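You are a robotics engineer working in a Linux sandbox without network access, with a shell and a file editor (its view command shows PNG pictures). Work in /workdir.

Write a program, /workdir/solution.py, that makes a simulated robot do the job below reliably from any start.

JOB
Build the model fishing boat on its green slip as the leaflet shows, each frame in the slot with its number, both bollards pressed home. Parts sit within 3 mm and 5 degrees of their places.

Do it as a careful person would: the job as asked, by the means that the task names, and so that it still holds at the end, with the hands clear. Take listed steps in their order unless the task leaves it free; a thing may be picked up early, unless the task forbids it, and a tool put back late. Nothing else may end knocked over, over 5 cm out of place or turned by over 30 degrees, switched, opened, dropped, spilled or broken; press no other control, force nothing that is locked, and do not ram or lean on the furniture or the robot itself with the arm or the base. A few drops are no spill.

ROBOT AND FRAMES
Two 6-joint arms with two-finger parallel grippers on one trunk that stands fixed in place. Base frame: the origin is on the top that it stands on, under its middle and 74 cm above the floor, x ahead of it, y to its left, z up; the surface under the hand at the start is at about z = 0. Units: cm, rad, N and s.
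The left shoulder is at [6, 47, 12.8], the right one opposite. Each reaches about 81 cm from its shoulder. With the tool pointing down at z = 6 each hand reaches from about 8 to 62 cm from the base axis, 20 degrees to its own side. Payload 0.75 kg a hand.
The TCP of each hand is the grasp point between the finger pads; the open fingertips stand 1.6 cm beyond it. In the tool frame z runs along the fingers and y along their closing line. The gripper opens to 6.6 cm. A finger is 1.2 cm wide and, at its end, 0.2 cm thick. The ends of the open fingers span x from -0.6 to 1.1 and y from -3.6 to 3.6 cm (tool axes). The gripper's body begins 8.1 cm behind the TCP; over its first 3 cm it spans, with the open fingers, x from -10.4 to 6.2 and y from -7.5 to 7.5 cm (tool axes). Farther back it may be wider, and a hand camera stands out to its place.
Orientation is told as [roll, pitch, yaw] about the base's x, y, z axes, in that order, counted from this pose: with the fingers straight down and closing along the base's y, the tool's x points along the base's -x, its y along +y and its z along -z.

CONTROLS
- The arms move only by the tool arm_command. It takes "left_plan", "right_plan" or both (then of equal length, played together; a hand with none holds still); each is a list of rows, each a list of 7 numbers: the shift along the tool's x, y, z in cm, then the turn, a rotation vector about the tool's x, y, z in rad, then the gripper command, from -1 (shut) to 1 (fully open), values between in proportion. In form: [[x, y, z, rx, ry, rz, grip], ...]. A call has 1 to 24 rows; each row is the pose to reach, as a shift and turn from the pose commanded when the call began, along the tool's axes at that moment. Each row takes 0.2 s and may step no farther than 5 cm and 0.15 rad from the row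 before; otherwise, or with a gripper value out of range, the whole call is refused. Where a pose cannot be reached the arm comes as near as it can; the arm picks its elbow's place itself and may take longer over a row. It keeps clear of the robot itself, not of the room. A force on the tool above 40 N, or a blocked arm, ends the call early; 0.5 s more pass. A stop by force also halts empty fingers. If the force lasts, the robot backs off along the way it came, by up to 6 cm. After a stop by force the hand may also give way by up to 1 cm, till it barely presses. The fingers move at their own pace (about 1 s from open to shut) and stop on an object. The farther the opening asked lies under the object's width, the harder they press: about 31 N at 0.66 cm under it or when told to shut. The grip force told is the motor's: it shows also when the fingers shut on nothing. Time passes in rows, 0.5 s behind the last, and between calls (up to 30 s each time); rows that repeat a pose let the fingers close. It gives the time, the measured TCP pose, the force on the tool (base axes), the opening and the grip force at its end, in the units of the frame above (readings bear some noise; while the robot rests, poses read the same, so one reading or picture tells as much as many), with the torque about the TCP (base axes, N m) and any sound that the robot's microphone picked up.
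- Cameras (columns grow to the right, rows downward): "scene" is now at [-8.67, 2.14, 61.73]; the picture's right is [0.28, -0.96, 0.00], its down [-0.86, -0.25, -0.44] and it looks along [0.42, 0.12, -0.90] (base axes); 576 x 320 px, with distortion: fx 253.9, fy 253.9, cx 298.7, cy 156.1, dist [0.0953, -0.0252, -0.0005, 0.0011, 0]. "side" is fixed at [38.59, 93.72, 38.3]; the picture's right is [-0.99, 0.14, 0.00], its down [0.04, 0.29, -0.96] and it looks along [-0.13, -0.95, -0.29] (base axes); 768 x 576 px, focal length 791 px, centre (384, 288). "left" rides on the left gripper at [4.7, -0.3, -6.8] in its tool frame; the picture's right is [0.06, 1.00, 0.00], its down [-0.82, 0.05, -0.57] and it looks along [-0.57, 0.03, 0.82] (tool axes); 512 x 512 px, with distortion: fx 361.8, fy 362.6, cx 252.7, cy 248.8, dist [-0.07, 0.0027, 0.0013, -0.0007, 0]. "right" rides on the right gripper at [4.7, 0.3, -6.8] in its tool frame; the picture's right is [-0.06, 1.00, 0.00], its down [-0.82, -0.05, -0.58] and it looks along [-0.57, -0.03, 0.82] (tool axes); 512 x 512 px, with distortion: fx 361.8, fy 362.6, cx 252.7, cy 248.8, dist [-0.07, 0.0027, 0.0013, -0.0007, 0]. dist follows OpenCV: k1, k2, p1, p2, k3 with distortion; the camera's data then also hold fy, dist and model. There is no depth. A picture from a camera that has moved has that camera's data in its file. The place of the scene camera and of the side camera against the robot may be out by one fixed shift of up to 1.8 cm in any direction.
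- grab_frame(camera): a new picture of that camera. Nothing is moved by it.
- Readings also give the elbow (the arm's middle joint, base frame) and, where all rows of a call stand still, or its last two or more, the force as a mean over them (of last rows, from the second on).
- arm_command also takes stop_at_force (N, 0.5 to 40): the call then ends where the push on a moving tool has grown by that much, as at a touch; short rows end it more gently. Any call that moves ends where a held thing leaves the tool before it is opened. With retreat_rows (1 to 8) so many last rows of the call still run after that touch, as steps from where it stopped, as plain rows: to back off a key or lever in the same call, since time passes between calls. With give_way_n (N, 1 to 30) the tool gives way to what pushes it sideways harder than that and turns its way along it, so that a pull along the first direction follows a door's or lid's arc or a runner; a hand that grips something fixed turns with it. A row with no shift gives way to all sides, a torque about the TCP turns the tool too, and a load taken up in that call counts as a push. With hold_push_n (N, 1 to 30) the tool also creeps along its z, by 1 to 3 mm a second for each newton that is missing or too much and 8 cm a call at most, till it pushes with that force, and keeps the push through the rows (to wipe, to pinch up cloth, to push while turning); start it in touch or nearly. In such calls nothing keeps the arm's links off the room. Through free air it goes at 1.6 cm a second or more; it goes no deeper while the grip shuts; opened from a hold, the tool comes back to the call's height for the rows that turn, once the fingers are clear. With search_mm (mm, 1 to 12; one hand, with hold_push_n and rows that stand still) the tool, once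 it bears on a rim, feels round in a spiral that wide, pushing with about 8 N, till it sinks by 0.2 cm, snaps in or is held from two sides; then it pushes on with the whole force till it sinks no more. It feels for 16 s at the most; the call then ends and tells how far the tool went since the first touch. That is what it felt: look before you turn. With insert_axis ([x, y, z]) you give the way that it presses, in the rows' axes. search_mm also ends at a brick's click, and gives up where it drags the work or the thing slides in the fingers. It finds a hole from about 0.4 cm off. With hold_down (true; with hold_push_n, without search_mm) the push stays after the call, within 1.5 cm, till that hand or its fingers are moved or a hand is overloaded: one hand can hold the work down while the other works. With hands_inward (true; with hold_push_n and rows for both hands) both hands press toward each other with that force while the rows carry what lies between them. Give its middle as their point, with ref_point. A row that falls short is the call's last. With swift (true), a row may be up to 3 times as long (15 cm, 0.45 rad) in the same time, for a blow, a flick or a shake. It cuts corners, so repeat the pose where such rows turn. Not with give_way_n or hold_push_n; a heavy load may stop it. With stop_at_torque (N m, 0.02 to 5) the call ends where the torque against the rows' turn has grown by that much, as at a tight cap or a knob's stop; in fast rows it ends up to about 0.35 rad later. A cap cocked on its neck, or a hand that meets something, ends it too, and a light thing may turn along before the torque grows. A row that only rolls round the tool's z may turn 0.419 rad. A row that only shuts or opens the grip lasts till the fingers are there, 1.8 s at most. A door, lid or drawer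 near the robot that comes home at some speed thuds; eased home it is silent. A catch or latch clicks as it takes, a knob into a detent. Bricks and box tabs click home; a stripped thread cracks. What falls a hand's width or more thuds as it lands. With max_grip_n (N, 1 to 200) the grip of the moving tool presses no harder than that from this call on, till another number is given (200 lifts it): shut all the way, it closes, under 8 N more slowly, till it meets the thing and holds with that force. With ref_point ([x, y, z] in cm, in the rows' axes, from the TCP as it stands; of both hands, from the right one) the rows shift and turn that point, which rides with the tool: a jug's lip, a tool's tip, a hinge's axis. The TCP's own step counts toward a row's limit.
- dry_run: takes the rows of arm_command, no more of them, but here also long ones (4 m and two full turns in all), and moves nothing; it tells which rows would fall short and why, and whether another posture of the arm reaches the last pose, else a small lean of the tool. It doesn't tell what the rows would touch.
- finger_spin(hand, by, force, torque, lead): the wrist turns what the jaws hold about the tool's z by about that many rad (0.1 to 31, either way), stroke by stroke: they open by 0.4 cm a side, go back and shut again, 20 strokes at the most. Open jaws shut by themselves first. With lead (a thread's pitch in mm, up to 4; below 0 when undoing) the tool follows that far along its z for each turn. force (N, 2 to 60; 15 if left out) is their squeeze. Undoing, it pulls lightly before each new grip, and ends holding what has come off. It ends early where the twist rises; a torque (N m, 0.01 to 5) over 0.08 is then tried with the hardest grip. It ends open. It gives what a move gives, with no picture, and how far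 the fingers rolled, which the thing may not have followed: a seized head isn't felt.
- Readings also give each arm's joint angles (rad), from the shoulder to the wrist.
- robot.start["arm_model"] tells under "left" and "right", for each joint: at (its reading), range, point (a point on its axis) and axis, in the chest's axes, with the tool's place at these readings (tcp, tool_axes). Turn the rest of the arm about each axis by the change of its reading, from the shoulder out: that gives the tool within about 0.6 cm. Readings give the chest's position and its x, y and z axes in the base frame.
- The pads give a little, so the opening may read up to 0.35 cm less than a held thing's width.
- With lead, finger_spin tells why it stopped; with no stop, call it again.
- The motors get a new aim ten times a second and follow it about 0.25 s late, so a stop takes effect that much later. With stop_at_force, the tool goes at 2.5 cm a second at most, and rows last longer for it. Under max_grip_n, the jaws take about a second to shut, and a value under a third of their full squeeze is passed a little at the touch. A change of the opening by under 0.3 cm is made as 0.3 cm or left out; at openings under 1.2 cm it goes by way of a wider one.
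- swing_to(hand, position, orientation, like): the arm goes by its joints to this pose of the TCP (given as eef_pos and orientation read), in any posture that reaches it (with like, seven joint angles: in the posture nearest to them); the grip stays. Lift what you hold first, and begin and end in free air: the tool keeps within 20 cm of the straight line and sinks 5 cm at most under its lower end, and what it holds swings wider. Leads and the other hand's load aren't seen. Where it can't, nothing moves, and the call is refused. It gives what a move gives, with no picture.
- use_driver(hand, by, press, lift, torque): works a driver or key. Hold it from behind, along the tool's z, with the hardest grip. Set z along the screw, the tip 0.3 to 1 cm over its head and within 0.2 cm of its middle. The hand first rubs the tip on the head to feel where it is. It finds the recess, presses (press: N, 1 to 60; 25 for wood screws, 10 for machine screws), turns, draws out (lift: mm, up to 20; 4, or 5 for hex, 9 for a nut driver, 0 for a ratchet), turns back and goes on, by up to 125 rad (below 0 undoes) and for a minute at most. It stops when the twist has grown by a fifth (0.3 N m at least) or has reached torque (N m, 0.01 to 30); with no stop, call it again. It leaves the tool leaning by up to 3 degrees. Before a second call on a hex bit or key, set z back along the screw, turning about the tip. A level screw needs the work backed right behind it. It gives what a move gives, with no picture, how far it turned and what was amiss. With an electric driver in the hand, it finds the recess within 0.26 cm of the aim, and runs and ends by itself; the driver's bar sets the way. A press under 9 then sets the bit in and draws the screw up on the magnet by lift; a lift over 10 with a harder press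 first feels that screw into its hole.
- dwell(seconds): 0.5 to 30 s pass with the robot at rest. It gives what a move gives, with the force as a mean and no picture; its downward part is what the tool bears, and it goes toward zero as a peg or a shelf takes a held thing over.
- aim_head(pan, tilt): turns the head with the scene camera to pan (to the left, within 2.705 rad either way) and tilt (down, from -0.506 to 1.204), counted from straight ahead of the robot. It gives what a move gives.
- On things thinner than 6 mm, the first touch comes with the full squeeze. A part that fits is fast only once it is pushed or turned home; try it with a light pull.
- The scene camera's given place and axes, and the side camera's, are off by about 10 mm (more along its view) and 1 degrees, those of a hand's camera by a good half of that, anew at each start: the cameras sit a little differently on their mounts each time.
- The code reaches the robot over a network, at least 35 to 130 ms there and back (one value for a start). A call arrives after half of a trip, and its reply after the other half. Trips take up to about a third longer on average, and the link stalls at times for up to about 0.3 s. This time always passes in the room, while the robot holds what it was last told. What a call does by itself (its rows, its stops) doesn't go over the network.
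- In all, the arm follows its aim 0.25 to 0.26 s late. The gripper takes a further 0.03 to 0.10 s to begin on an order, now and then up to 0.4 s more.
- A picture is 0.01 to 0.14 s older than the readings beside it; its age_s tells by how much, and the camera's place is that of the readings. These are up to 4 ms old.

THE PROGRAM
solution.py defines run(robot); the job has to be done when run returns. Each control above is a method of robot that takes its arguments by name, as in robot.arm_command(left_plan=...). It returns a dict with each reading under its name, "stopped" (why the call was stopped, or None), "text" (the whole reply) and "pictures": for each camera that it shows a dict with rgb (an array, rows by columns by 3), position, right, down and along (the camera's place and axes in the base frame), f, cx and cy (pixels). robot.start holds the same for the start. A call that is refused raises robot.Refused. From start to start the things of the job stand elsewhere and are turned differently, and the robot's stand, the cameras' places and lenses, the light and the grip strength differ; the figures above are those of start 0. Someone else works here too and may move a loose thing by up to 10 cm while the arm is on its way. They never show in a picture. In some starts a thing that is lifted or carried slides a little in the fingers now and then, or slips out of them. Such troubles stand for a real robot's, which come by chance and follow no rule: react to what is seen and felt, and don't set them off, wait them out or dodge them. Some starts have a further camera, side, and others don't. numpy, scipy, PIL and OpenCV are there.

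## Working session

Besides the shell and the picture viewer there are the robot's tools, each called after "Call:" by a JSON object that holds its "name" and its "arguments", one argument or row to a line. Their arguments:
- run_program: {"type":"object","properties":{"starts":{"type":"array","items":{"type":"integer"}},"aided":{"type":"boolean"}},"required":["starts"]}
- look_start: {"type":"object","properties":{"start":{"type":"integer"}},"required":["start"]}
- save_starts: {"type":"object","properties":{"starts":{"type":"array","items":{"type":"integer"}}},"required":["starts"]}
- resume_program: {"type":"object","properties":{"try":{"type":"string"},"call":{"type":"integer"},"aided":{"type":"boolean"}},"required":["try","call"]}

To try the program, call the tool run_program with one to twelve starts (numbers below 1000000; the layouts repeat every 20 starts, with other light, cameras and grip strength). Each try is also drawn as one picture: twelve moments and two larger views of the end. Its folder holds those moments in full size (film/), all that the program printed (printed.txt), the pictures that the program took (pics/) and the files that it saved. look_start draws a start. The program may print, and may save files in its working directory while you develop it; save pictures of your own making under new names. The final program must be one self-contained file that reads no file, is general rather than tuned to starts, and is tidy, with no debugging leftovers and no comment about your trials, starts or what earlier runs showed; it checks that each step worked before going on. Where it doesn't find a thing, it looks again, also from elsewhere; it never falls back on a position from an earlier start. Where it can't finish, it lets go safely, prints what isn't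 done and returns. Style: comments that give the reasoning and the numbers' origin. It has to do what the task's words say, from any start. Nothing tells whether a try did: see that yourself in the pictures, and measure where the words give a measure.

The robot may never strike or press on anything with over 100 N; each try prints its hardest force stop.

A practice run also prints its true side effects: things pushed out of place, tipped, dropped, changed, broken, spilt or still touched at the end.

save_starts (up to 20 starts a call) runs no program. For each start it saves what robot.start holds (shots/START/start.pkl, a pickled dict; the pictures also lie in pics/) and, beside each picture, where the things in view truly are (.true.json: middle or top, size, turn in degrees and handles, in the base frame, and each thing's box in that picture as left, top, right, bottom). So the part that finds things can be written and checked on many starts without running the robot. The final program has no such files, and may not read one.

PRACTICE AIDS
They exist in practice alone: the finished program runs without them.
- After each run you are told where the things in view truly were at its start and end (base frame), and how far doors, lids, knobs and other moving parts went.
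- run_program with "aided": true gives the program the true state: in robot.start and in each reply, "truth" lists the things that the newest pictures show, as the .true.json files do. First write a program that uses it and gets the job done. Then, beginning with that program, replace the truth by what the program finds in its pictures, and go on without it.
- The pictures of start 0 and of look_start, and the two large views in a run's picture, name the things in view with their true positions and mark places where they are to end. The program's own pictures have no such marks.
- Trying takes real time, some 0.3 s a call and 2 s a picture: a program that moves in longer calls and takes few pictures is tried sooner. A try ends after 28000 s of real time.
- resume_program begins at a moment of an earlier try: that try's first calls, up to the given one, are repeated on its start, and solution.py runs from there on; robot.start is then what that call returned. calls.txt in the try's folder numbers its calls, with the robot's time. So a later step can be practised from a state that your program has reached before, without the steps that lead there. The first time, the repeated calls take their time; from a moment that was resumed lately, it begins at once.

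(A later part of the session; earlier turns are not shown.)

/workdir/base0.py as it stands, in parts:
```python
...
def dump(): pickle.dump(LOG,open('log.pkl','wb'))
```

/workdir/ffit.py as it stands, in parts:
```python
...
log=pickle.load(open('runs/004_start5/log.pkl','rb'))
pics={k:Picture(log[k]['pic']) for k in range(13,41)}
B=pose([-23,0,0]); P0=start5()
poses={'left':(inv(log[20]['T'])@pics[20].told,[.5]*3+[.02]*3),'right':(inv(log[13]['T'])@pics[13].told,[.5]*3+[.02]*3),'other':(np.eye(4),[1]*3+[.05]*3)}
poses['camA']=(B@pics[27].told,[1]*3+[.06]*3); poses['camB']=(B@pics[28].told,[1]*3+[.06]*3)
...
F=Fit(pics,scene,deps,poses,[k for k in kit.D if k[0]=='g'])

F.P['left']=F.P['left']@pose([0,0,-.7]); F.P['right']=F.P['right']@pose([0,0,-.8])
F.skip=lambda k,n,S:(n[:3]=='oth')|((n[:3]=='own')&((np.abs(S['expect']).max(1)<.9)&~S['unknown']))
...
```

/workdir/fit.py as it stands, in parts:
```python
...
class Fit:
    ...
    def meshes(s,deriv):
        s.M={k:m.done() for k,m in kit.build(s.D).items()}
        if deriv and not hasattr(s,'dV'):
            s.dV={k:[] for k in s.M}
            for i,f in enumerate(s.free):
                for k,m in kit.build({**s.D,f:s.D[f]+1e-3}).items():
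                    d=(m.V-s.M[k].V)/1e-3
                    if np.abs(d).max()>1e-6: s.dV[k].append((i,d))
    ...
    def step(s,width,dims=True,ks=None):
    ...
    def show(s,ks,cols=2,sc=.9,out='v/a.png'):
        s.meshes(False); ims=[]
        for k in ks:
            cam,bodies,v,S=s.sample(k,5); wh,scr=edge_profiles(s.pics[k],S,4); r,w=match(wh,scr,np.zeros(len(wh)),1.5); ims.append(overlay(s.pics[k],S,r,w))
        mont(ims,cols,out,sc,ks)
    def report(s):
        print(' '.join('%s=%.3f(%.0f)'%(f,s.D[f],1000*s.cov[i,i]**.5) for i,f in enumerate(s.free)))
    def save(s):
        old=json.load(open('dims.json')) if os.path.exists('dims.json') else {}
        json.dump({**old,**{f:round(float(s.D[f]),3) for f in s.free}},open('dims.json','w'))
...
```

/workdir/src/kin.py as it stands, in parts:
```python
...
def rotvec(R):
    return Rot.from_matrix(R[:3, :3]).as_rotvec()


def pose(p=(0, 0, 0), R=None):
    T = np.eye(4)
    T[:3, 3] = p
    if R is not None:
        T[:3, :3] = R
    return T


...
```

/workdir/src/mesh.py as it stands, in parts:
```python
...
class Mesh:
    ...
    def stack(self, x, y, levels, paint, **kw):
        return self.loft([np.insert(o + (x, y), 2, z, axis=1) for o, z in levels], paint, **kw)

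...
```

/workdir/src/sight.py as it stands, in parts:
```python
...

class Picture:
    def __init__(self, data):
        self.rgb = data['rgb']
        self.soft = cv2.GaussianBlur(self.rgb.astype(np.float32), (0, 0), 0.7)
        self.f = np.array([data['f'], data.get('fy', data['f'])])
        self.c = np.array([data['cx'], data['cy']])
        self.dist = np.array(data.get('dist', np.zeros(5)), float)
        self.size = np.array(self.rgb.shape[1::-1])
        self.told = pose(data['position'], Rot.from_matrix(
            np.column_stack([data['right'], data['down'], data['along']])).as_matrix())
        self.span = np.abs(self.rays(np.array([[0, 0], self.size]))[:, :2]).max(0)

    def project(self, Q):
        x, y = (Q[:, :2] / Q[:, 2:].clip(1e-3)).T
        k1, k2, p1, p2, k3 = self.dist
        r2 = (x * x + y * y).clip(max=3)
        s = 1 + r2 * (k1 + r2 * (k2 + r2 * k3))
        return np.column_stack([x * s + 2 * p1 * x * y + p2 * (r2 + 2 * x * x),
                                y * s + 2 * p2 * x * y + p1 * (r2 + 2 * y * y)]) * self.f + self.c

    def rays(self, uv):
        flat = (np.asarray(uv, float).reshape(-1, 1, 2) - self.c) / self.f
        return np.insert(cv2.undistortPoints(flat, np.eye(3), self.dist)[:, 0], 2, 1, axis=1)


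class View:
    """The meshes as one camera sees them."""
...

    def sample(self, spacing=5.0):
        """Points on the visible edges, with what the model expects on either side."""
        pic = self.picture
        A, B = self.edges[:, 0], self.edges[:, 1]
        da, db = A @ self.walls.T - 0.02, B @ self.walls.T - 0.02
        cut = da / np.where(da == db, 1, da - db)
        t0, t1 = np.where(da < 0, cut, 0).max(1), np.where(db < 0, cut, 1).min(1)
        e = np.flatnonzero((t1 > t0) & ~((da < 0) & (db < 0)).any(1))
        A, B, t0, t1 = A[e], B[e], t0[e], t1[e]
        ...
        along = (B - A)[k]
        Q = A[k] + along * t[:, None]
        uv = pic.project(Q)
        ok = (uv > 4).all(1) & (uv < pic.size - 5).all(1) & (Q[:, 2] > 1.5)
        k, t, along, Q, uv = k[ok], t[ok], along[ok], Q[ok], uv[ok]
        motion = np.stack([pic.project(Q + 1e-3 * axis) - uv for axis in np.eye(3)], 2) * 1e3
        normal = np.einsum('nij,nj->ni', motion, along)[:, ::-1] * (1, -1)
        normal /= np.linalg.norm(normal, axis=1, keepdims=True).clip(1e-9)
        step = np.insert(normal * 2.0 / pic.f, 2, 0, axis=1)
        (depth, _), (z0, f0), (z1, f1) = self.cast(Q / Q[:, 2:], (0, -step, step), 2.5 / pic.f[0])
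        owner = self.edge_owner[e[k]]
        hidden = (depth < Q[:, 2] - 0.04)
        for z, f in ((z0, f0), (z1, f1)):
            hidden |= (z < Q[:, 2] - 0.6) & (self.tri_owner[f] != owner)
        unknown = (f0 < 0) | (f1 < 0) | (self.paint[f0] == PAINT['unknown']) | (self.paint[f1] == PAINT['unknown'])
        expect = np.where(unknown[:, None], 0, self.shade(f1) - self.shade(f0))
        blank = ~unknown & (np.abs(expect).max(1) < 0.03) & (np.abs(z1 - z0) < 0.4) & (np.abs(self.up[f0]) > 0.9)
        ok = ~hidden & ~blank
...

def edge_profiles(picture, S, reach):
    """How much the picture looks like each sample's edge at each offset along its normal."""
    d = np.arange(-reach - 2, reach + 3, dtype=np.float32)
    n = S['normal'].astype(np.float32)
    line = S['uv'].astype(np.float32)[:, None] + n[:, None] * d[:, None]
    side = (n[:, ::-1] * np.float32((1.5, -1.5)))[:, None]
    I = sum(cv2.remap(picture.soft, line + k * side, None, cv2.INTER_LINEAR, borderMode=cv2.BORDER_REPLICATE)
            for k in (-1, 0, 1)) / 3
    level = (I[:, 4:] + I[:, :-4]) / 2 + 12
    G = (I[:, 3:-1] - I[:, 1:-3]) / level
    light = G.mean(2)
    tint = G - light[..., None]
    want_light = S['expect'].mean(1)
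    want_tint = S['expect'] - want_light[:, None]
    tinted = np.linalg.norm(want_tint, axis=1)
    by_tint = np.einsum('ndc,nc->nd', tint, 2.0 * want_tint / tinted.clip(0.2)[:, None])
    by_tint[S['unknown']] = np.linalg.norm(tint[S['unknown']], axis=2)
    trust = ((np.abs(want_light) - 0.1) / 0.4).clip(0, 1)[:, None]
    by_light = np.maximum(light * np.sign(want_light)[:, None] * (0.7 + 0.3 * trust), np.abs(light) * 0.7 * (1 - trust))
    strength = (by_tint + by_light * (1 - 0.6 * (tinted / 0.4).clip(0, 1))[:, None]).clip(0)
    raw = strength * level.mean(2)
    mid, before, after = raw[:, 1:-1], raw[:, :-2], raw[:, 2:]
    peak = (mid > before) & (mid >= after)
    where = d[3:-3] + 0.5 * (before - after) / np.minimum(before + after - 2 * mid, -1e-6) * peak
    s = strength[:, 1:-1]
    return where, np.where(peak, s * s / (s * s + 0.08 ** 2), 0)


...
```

View /workdir/v/a.png

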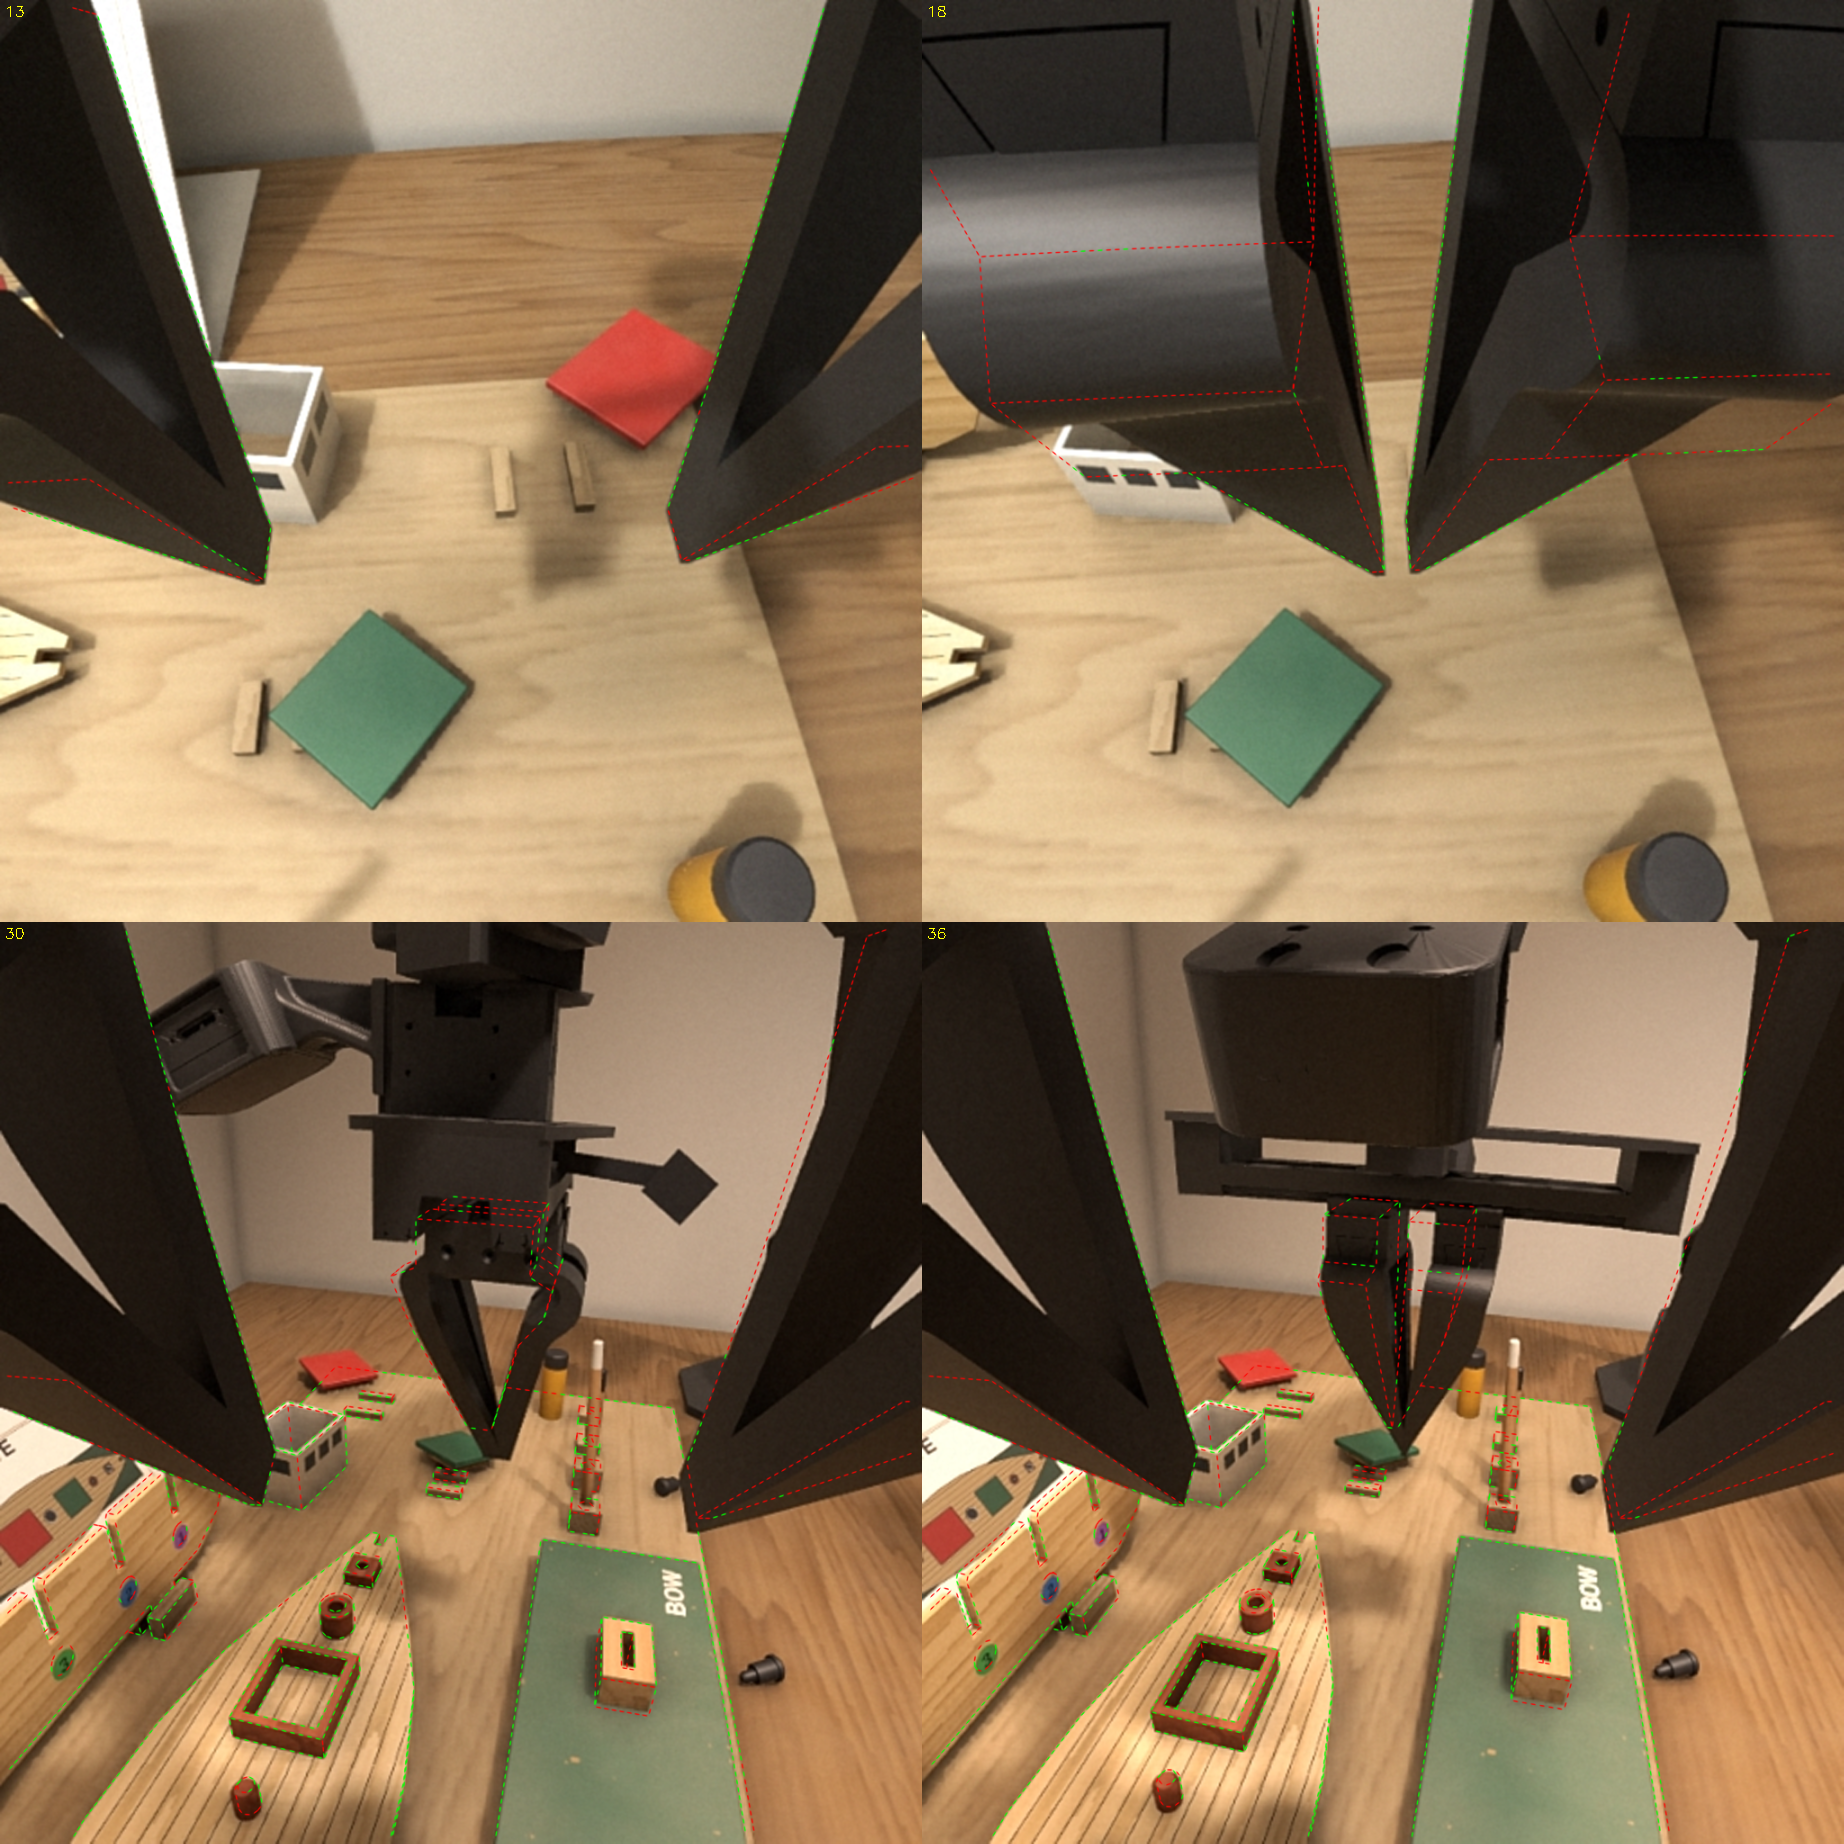

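```bash
cd /workdir && rm dims.json && python3 - <<'EOF'
s=open('src/sight.py').read()
s=s.replace('''    def project(self, Q):
        x, y = (Q[:, :2] / Q[:, 2:].clip(1e-3)).T
        k1, k2, p1, p2, k3 = self.dist
        r2 = (x * x + y * y).clip(max=3)
        s = 1 + r2 * (k1 + r2 * (k2 + r2 * k3))
        return np.column_stack([x * s + 2 * p1 * x * y + p2 * (r2 + 2 * x * x),
                                y * s + 2 * p2 * x * y + p1 * (r2 + 2 * y * y)]) * self.f + self.c
''','''    def project(self, Q):
        depth = Q[..., 2].clip(1e-3)
        x, y = Q[..., 0] / depth, Q[..., 1] / depth
        k1, k2, p1, p2, k3 = self.dist.tolist()
        r2 = (x * x + y * y).clip(max=3)
        s = 1 + r2 * (k1 + r2 * (k2 + r2 * k3))
        return np.stack([x * s + 2 * p1 * x * y + p2 * (r2 + 2 * x * x),
                         y * s + 2 * p2 * x * y + p1 * (r2 + 2 * y * y)], -1) * self.f + self.c

    def blurred(self, scale):
        if scale not in self.logs:
            self.logs[scale] = np.log(cv2.GaussianBlur(self.soft, (0, 0), 0.45 * scale) + 12)
        return self.logs[scale]
''')
s=s.replace("        self.f = np.array([data['f']","        self.logs = {}\n        self.f = np.array([data['f']")
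s=s.replace("def sample(self, spacing=5.0):","def sample(self, spacing=5.0, gap=2.0):").replace("normal * 2.0 / pic.f","normal * gap / pic.f").replace("2.5 / pic.f[0])","1.25 * gap / pic.f[0])")
a=s.index("    light = G.mean(2)"); b=s.index("    raw = strength")
s=s[:a]+"    strength = likeness(G, S['expect'][:, None], S['unknown'][:, None])\n"+s[b:]
s=s.replace('''def edge_profiles(''','''def likeness(step, expect, unknown):
    """How well a step in log colour across an edge agrees with the step that the model expects."""
    light, want_light = step @ THIRD, expect @ THIRD
    tint, want_tint = step - light[..., None], expect - want_light[..., None]
    tinted = np.linalg.norm(want_tint, axis=-1)
    by_tint = np.einsum('...c,...c', tint, 2.0 * want_tint / tinted.clip(0.2)[..., None])
    by_tint = np.where(unknown, np.sqrt(np.einsum('...c,...c', tint, tint)), by_tint)
    trust = ((np.abs(want_light) - 0.1) / 0.4).clip(0, 1)
    by_light = np.maximum(light * (np.sign(want_light) * (0.7 + 0.3 * trust)), np.abs(light) * (0.7 * (1 - trust)))
    return (by_tint + by_light * (1 - 0.6 * (tinted / 0.4).clip(0, 1))).clip(0)


def agreement(picture, camera, S, twists, scale):
    """Share of the sampled edges that the picture shows, for each of many motions of the samples."""
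    centre = S['P'].mean(0)
    turn = Rot.from_rotvec(twists[:, 3:]).as_matrix()
    shift = centre + twists[:, :3] + np.cross(twists[:, 3:], centre) - camera[:3, 3]
    Q = (S['P'] - centre) @ (turn.transpose(0, 2, 1) @ camera[:3, :3]) + (shift @ camera[:3, :3])[:, None]
    uv = picture.project(Q.astype(np.float32)).astype(np.float32)
    across = (S['normal'] * scale).astype(np.float32)
    a, b = (cv2.remap(picture.blurred(scale), uv + k * across, None, cv2.INTER_LINEAR, borderMode=cv2.BORDER_REPLICATE)
            for k in (-1, 1))
    expect = S['expect'].astype(np.float32)
    s = likeness(b - a, expect, S['unknown'])
    full = 0.1 + 0.3 * np.linalg.norm(expect, axis=1)
    return (s / (s + full)) @ full / full.sum()


def search(picture, camera, samples, spread, rng, count=600):
    """The motion spread @ u (u about standard normal) that lays the samples best on the picture's edges.

    samples(scale) gives the edge samples for a blur of that many pixels; the blur shrinks with the swarm."""
    S = samples(2)
    pixels = np.linalg.svd(S['twist'] @ spread / np.sqrt(len(S['P'])), full_matrices=False)
    size, ways = pixels[1], pixels[2]
    swarm = rng.standard_normal((2 * count, len(size))) * 1.3
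    swarm[0] = 0
    for scale in (8, 6, 4, 3, 2, 1.5):
        if scale > max(size[0], 2):
            continue
        S = samples(scale)
        score = agreement(picture, camera, S, swarm @ ways @ spread.T, scale) - 0.002 * (swarm ** 2).sum(1)
        best = swarm[np.argsort(-score)[:count // 20]]
        swarm = np.repeat(best, 20, axis=0)
        jitter = rng.standard_normal(swarm.shape) * np.minimum(0.4 * scale / size.clip(1e-6), 0.5)
        jitter[::20] = 0
        swarm += jitter
    return best[0] @ ways, score.max()


def pick(S, keep):
    return {key: value[keep] for key, value in S.items()}


def edge_profiles(''')
s=s.replace("class Picture:","THIRD = np.full(3, 1 / 3, np.float32)\n\n\nclass Picture:")
open('src/sight.py','w').write(s)
s=open('ffit.py').read()
s=s[:s.index("F.P['left']=F")]+"""
rng=np.random.default_rng(0); F.meshes(False)
def adj(T):
    R=T[:3,:3]; p=T[:3,3]; return np.block([[R,np.cross(p,R.T).T],[np.zeros((3,3)),R]])
def find(k,pre,centre,sig):
    cam,bodies,v,S=F.sample(k); own=[i for i,n in enumerate(v.names) if n[:3] in pre]
    def samples(sc):
        S=v.sample(6,sc); return pick(S,np.isin(S['owner'],own)&((np.abs(S['expect']).max(1)>.2)|S['unknown']))
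    L=adj(centre)*sig; t=time.time(); u,sc=search(pics[k],cam,samples,L,rng); print(k,u,sc,time.time()-t); e=u*sig
    return centre@pose(e[:3],rot(e[3:]))@inv(centre)
F.skip=lambda k,n,S:(n[:3]=='oth')|((n[:3]=='own')&((np.abs(S['expect']).max(1)<.9)&~S['unknown']))
for k,h in ((13,'right'),(20,'left')):
    for it in range(2): F.P[h]=inv(find(k,['own'],F.P[h],np.array([.3,.3,.6,.01,.01,.02])/(1+it)))@F.P[h]
for k,c in ((27,'camA'),(28,'camB')):
    for it in range(2): F.P[c]=inv(find(k,['boa','dec','kee'],F.P[c],np.array([.6,.6,.6,.03,.03,.03])/(1+2*it)))@F.P[c]
for w in (4,3,2,2): F.step(w,False)
T0=B@pose(log[30]['other']['T'][:3,3])
for k in (34,29,30): F.P['other']=inv(T0)@find(k,['oth'],T0,np.array([.5,.5,.5,.02,.02,.02]))@T0@F.P['other']
F.skip=lambda k,n,S:(n[:3] in('own','oth'))&(((np.abs(S['expect']).max(1)<.9)&~S['unknown'])|((n[:3]=='oth')&(S['P'][:,2]>21.)))
for w in (4,3): F.step(w,False)
for w in (5,4,3,3,2,2,1.5,1,1,1): F.step(w)
F.report(); F.show([13,18,30,36]); F.save()
for n in ('left','right','other'):
    D=inv(poses[n][0])@F.P[n]; print(n,D[:3,3],rotvec(D),np.sqrt(np.diag(F.cov))[F.ix[n]:F.ix[n]+6])
pickle.dump(F.P,open('v/ffit.pkl','wb'))
"""
open('ffit.py','w').write(s)
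EOF
python3 ffit.py
```

```text
13 [-1.22  -2.478  1.296 -4.084  1.308 -0.045] 0.568074870681513 0.08878827095031738
13 [ 0.223 -0.51   0.104 -1.98  -0.303  0.18 ] 0.5567020476781303 0.0444951057434082
20 [ 0.083 -2.76   0.742 -1.871 -1.106  0.369] 0.6084239128396021 0.07008552551269531
20 [ 0.128 -0.238  0.036 -0.816 -0.577  0.16 ] 0.5893354004749406 0.04474234580993652
27 [0.016 0.085 2.1   0.307 0.038 1.235] 0.42430547632494287 0.19310522079467773
27 [-0.175 -0.344 -0.202 -0.198  0.131 -0.325] 0.4459174747006253 0.10975074768066406
28 [-0.522 -0.034  2.013 -0.376 -0.018  1.074] 0.44123479058142734 0.1985478401184082
28 [-0.476 -0.004  0.056  0.137 -0.034  0.697] 0.4505468597892559 0.11732602119445801
width 4 rms 1.226 weight 12308
width 3 rms 0.985 weight 12892
width 2 rms 0.792 weight 12453
width 2 rms 0.782 weight 12542
34 [-1.416  3.237  2.096 -0.885 -0.282  0.989] 0.21226922086562328 0.08551383018493652
29 [ 0.195  1.147  0.722  1.024  0.874 -0.586] 0.22188571100094576 0.05027008056640625
30 [-0.65  -1.025 -1.088  0.363  1.019 -0.628] 0.19287277471522 0.0785531997680664
width 4 rms 1.160 weight 13199
width 3 rms 0.982 weight 13486
width 5 rms 1.319 weight 12785
width 4 rms 1.091 weight 15569
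width 3 rms 0.895 weight 16306
width 3 rms 0.885 weight 14424
width 2 rms 0.708 weight 14321
width 2 rms 0.688 weight 14512
width 1.5 rms 0.587 weight 13765
width 1 rms 0.448 weight 12050
width 1 rms 0.440 weight 12167
width 1 rms 0.437 weight 12204
ga0=-0.194(18) gb0=0.794(18) go0=0.059(20) gz1=-2.456(47) ga1=-1.767(25) gb1=1.693(22) gi1=0.403(6) go1=1.875(31) gz2=-3.446(24) ga2=-2.165(22) gb2=2.767(18) gi2=0.509(5) go2=2.251(17) gz3=-4.604(17) ga3=-2.631(21) gb3=2.996(26) gi3=0.632(6) go3=2.233(17) ga4=-1.445(22) gb4=2.099(66) gi4=0.423(5) go4=2.441(43)
left [ 0.071  0.479 -0.699] [ 0.02   0.004 -0.002] [0.006 0.028 0.011 0.003 0.001 0.   ]
right [ 0.308  0.38  -1.058] [ 0.037 -0.01  -0.01 ] [0.009 0.03  0.013 0.003 0.001 0.001]
other [-0.556  1.328  0.548] [ 0.068  0.002 -0.011] [0.014 0.073 0.045 0.006 0.003 0.003]
```

View /workdir/v/a.png

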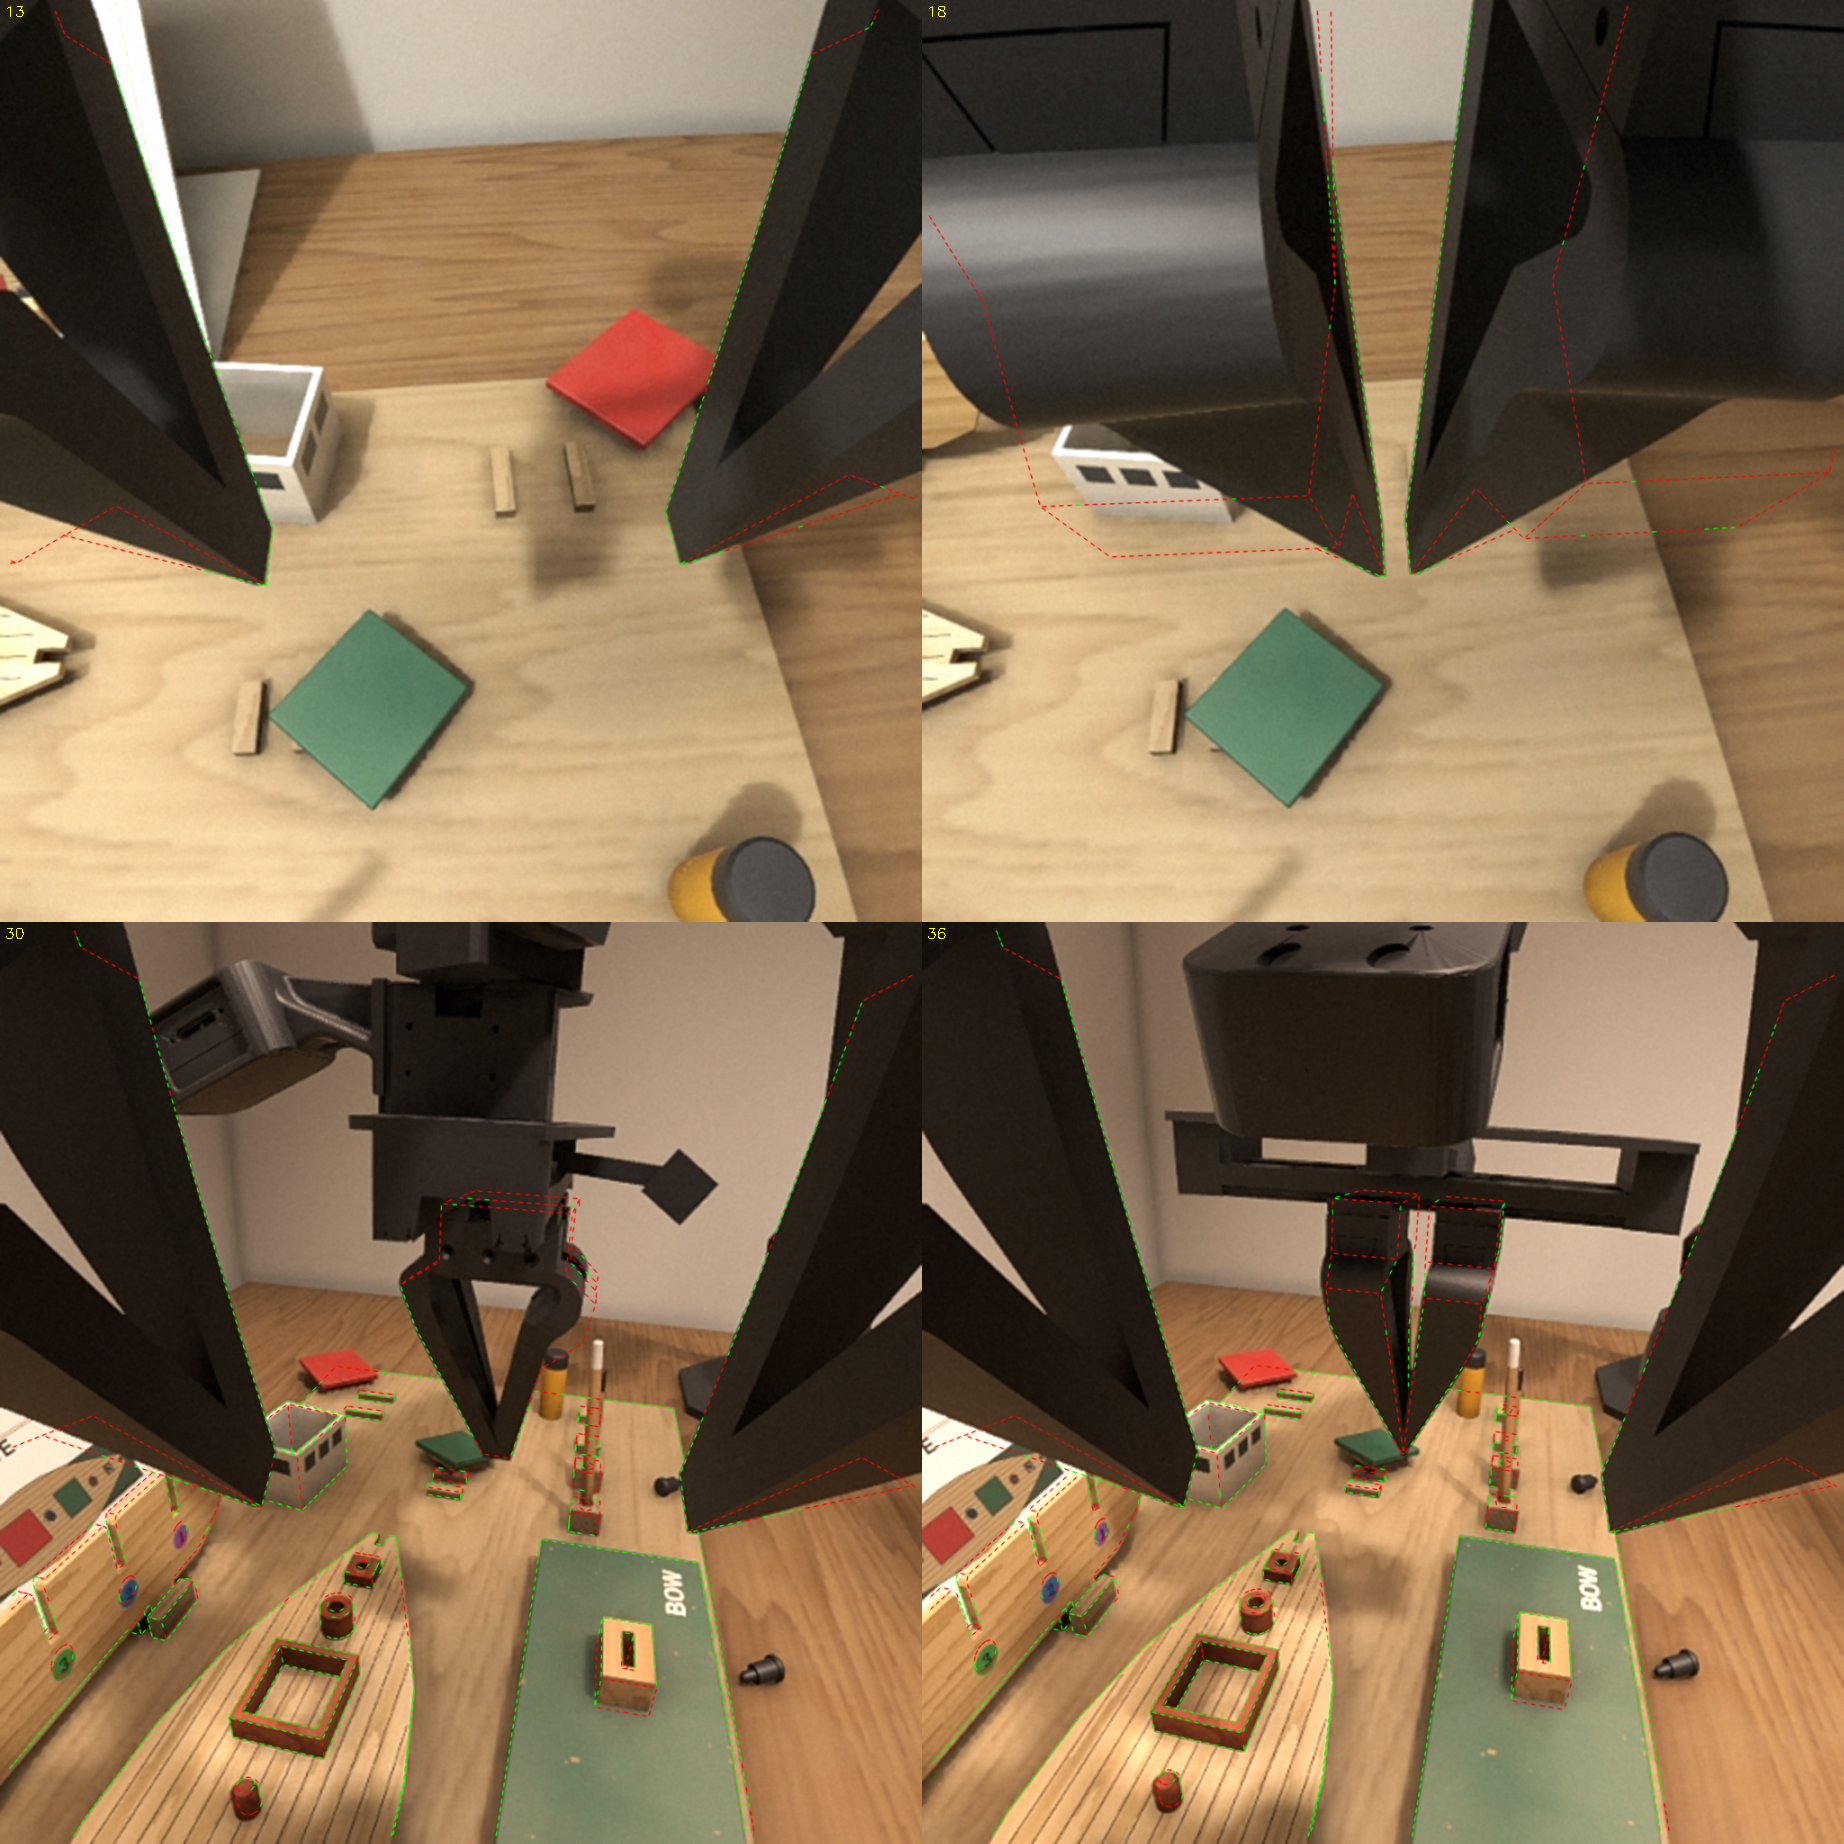

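```bash
cd /workdir && python3 - <<'EOF'
import json
d=json.load(open('dims.json')); d.update(ga0=-.2,gb0=.82,gz1=-2.4,gb1=1.8,gz2=-3.4,gb2=2.2,gz3=-4.4,gb3=2.55,ga1=-1.8,ga2=-2.2,ga3=-2.55,ga4=-1.7,gb4=1.8,gi4=.65,gi3=.58,gi2=.48,gi1=.39,go1=1.85,go2=2.15,go3=2.3,go4=2.3)
json.dump(d,open('dims.json','w'))
s=open('ffit.py').read()
a=s.index("for k,h in ((13"); b=s.index("F.skip=lambda k,n,S:(n[:3] in")
s=s[:a]+"F.P=pickle.load(open('v/ffit.pkl','rb'))\n"+s[b:]
s=s.replace("for w in (4,3): F.step(w,False)","F.sig=0.05\nfor w in (4,3,3,2): F.step(w,False)").replace("(5,4,3,3,2,2,1.5,1,1,1)","(3,3,2,2,1.5,1,1,1,1,1)")
s=s.replace("[.5]*3+[.02]*3","[.15,.15,.5]+[.004]*3")
open('ffit.py','w').write(s)
EOF
python3 ffit.py
```

```text
width 4 rms 1.134 weight 13656
width 3 rms 0.920 weight 14242
width 3 rms 0.907 weight 14251
width 2 rms 0.751 weight 13843
width 3 rms 0.900 weight 14296
width 3 rms 0.852 weight 14607
width 2 rms 0.696 weight 14409
width 2 rms 0.684 weight 14548
width 1.5 rms 0.586 weight 13766
width 1 rms 0.448 weight 12048
width 1 rms 0.440 weight 12153
width 1 rms 0.436 weight 12194
width 1 rms 0.434 weight 12212
width 1 rms 0.433 weight 12231
ga0=-0.243(14) gb0=0.751(14) go0=0.035(19) gz1=-2.420(37) ga1=-1.731(19) gb1=1.759(17) gi1=0.399(5) go1=1.855(23) gz2=-3.424(38) ga2=-2.124(21) gb2=2.208(21) gi2=0.511(6) go2=2.207(20) gz3=-4.582(14) ga3=-2.556(16) gb3=2.648(18) gi3=0.627(5) go3=2.320(13) ga4=-1.655(21) gb4=1.834(30) gi4=0.607(10) go4=2.339(21)
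left [ 0.078  0.352 -0.693] [ 0.004  0.003 -0.003] [0.007 0.017 0.01  0.002 0.001 0.   ]
right [ 0.302  0.136 -0.998] [ 0.012 -0.009 -0.009] [0.011 0.018 0.012 0.002 0.001 0.001]
other [-0.559  1.421  0.627] [ 0.058  0.001 -0.011] [0.014 0.074 0.047 0.006 0.003 0.003]
```

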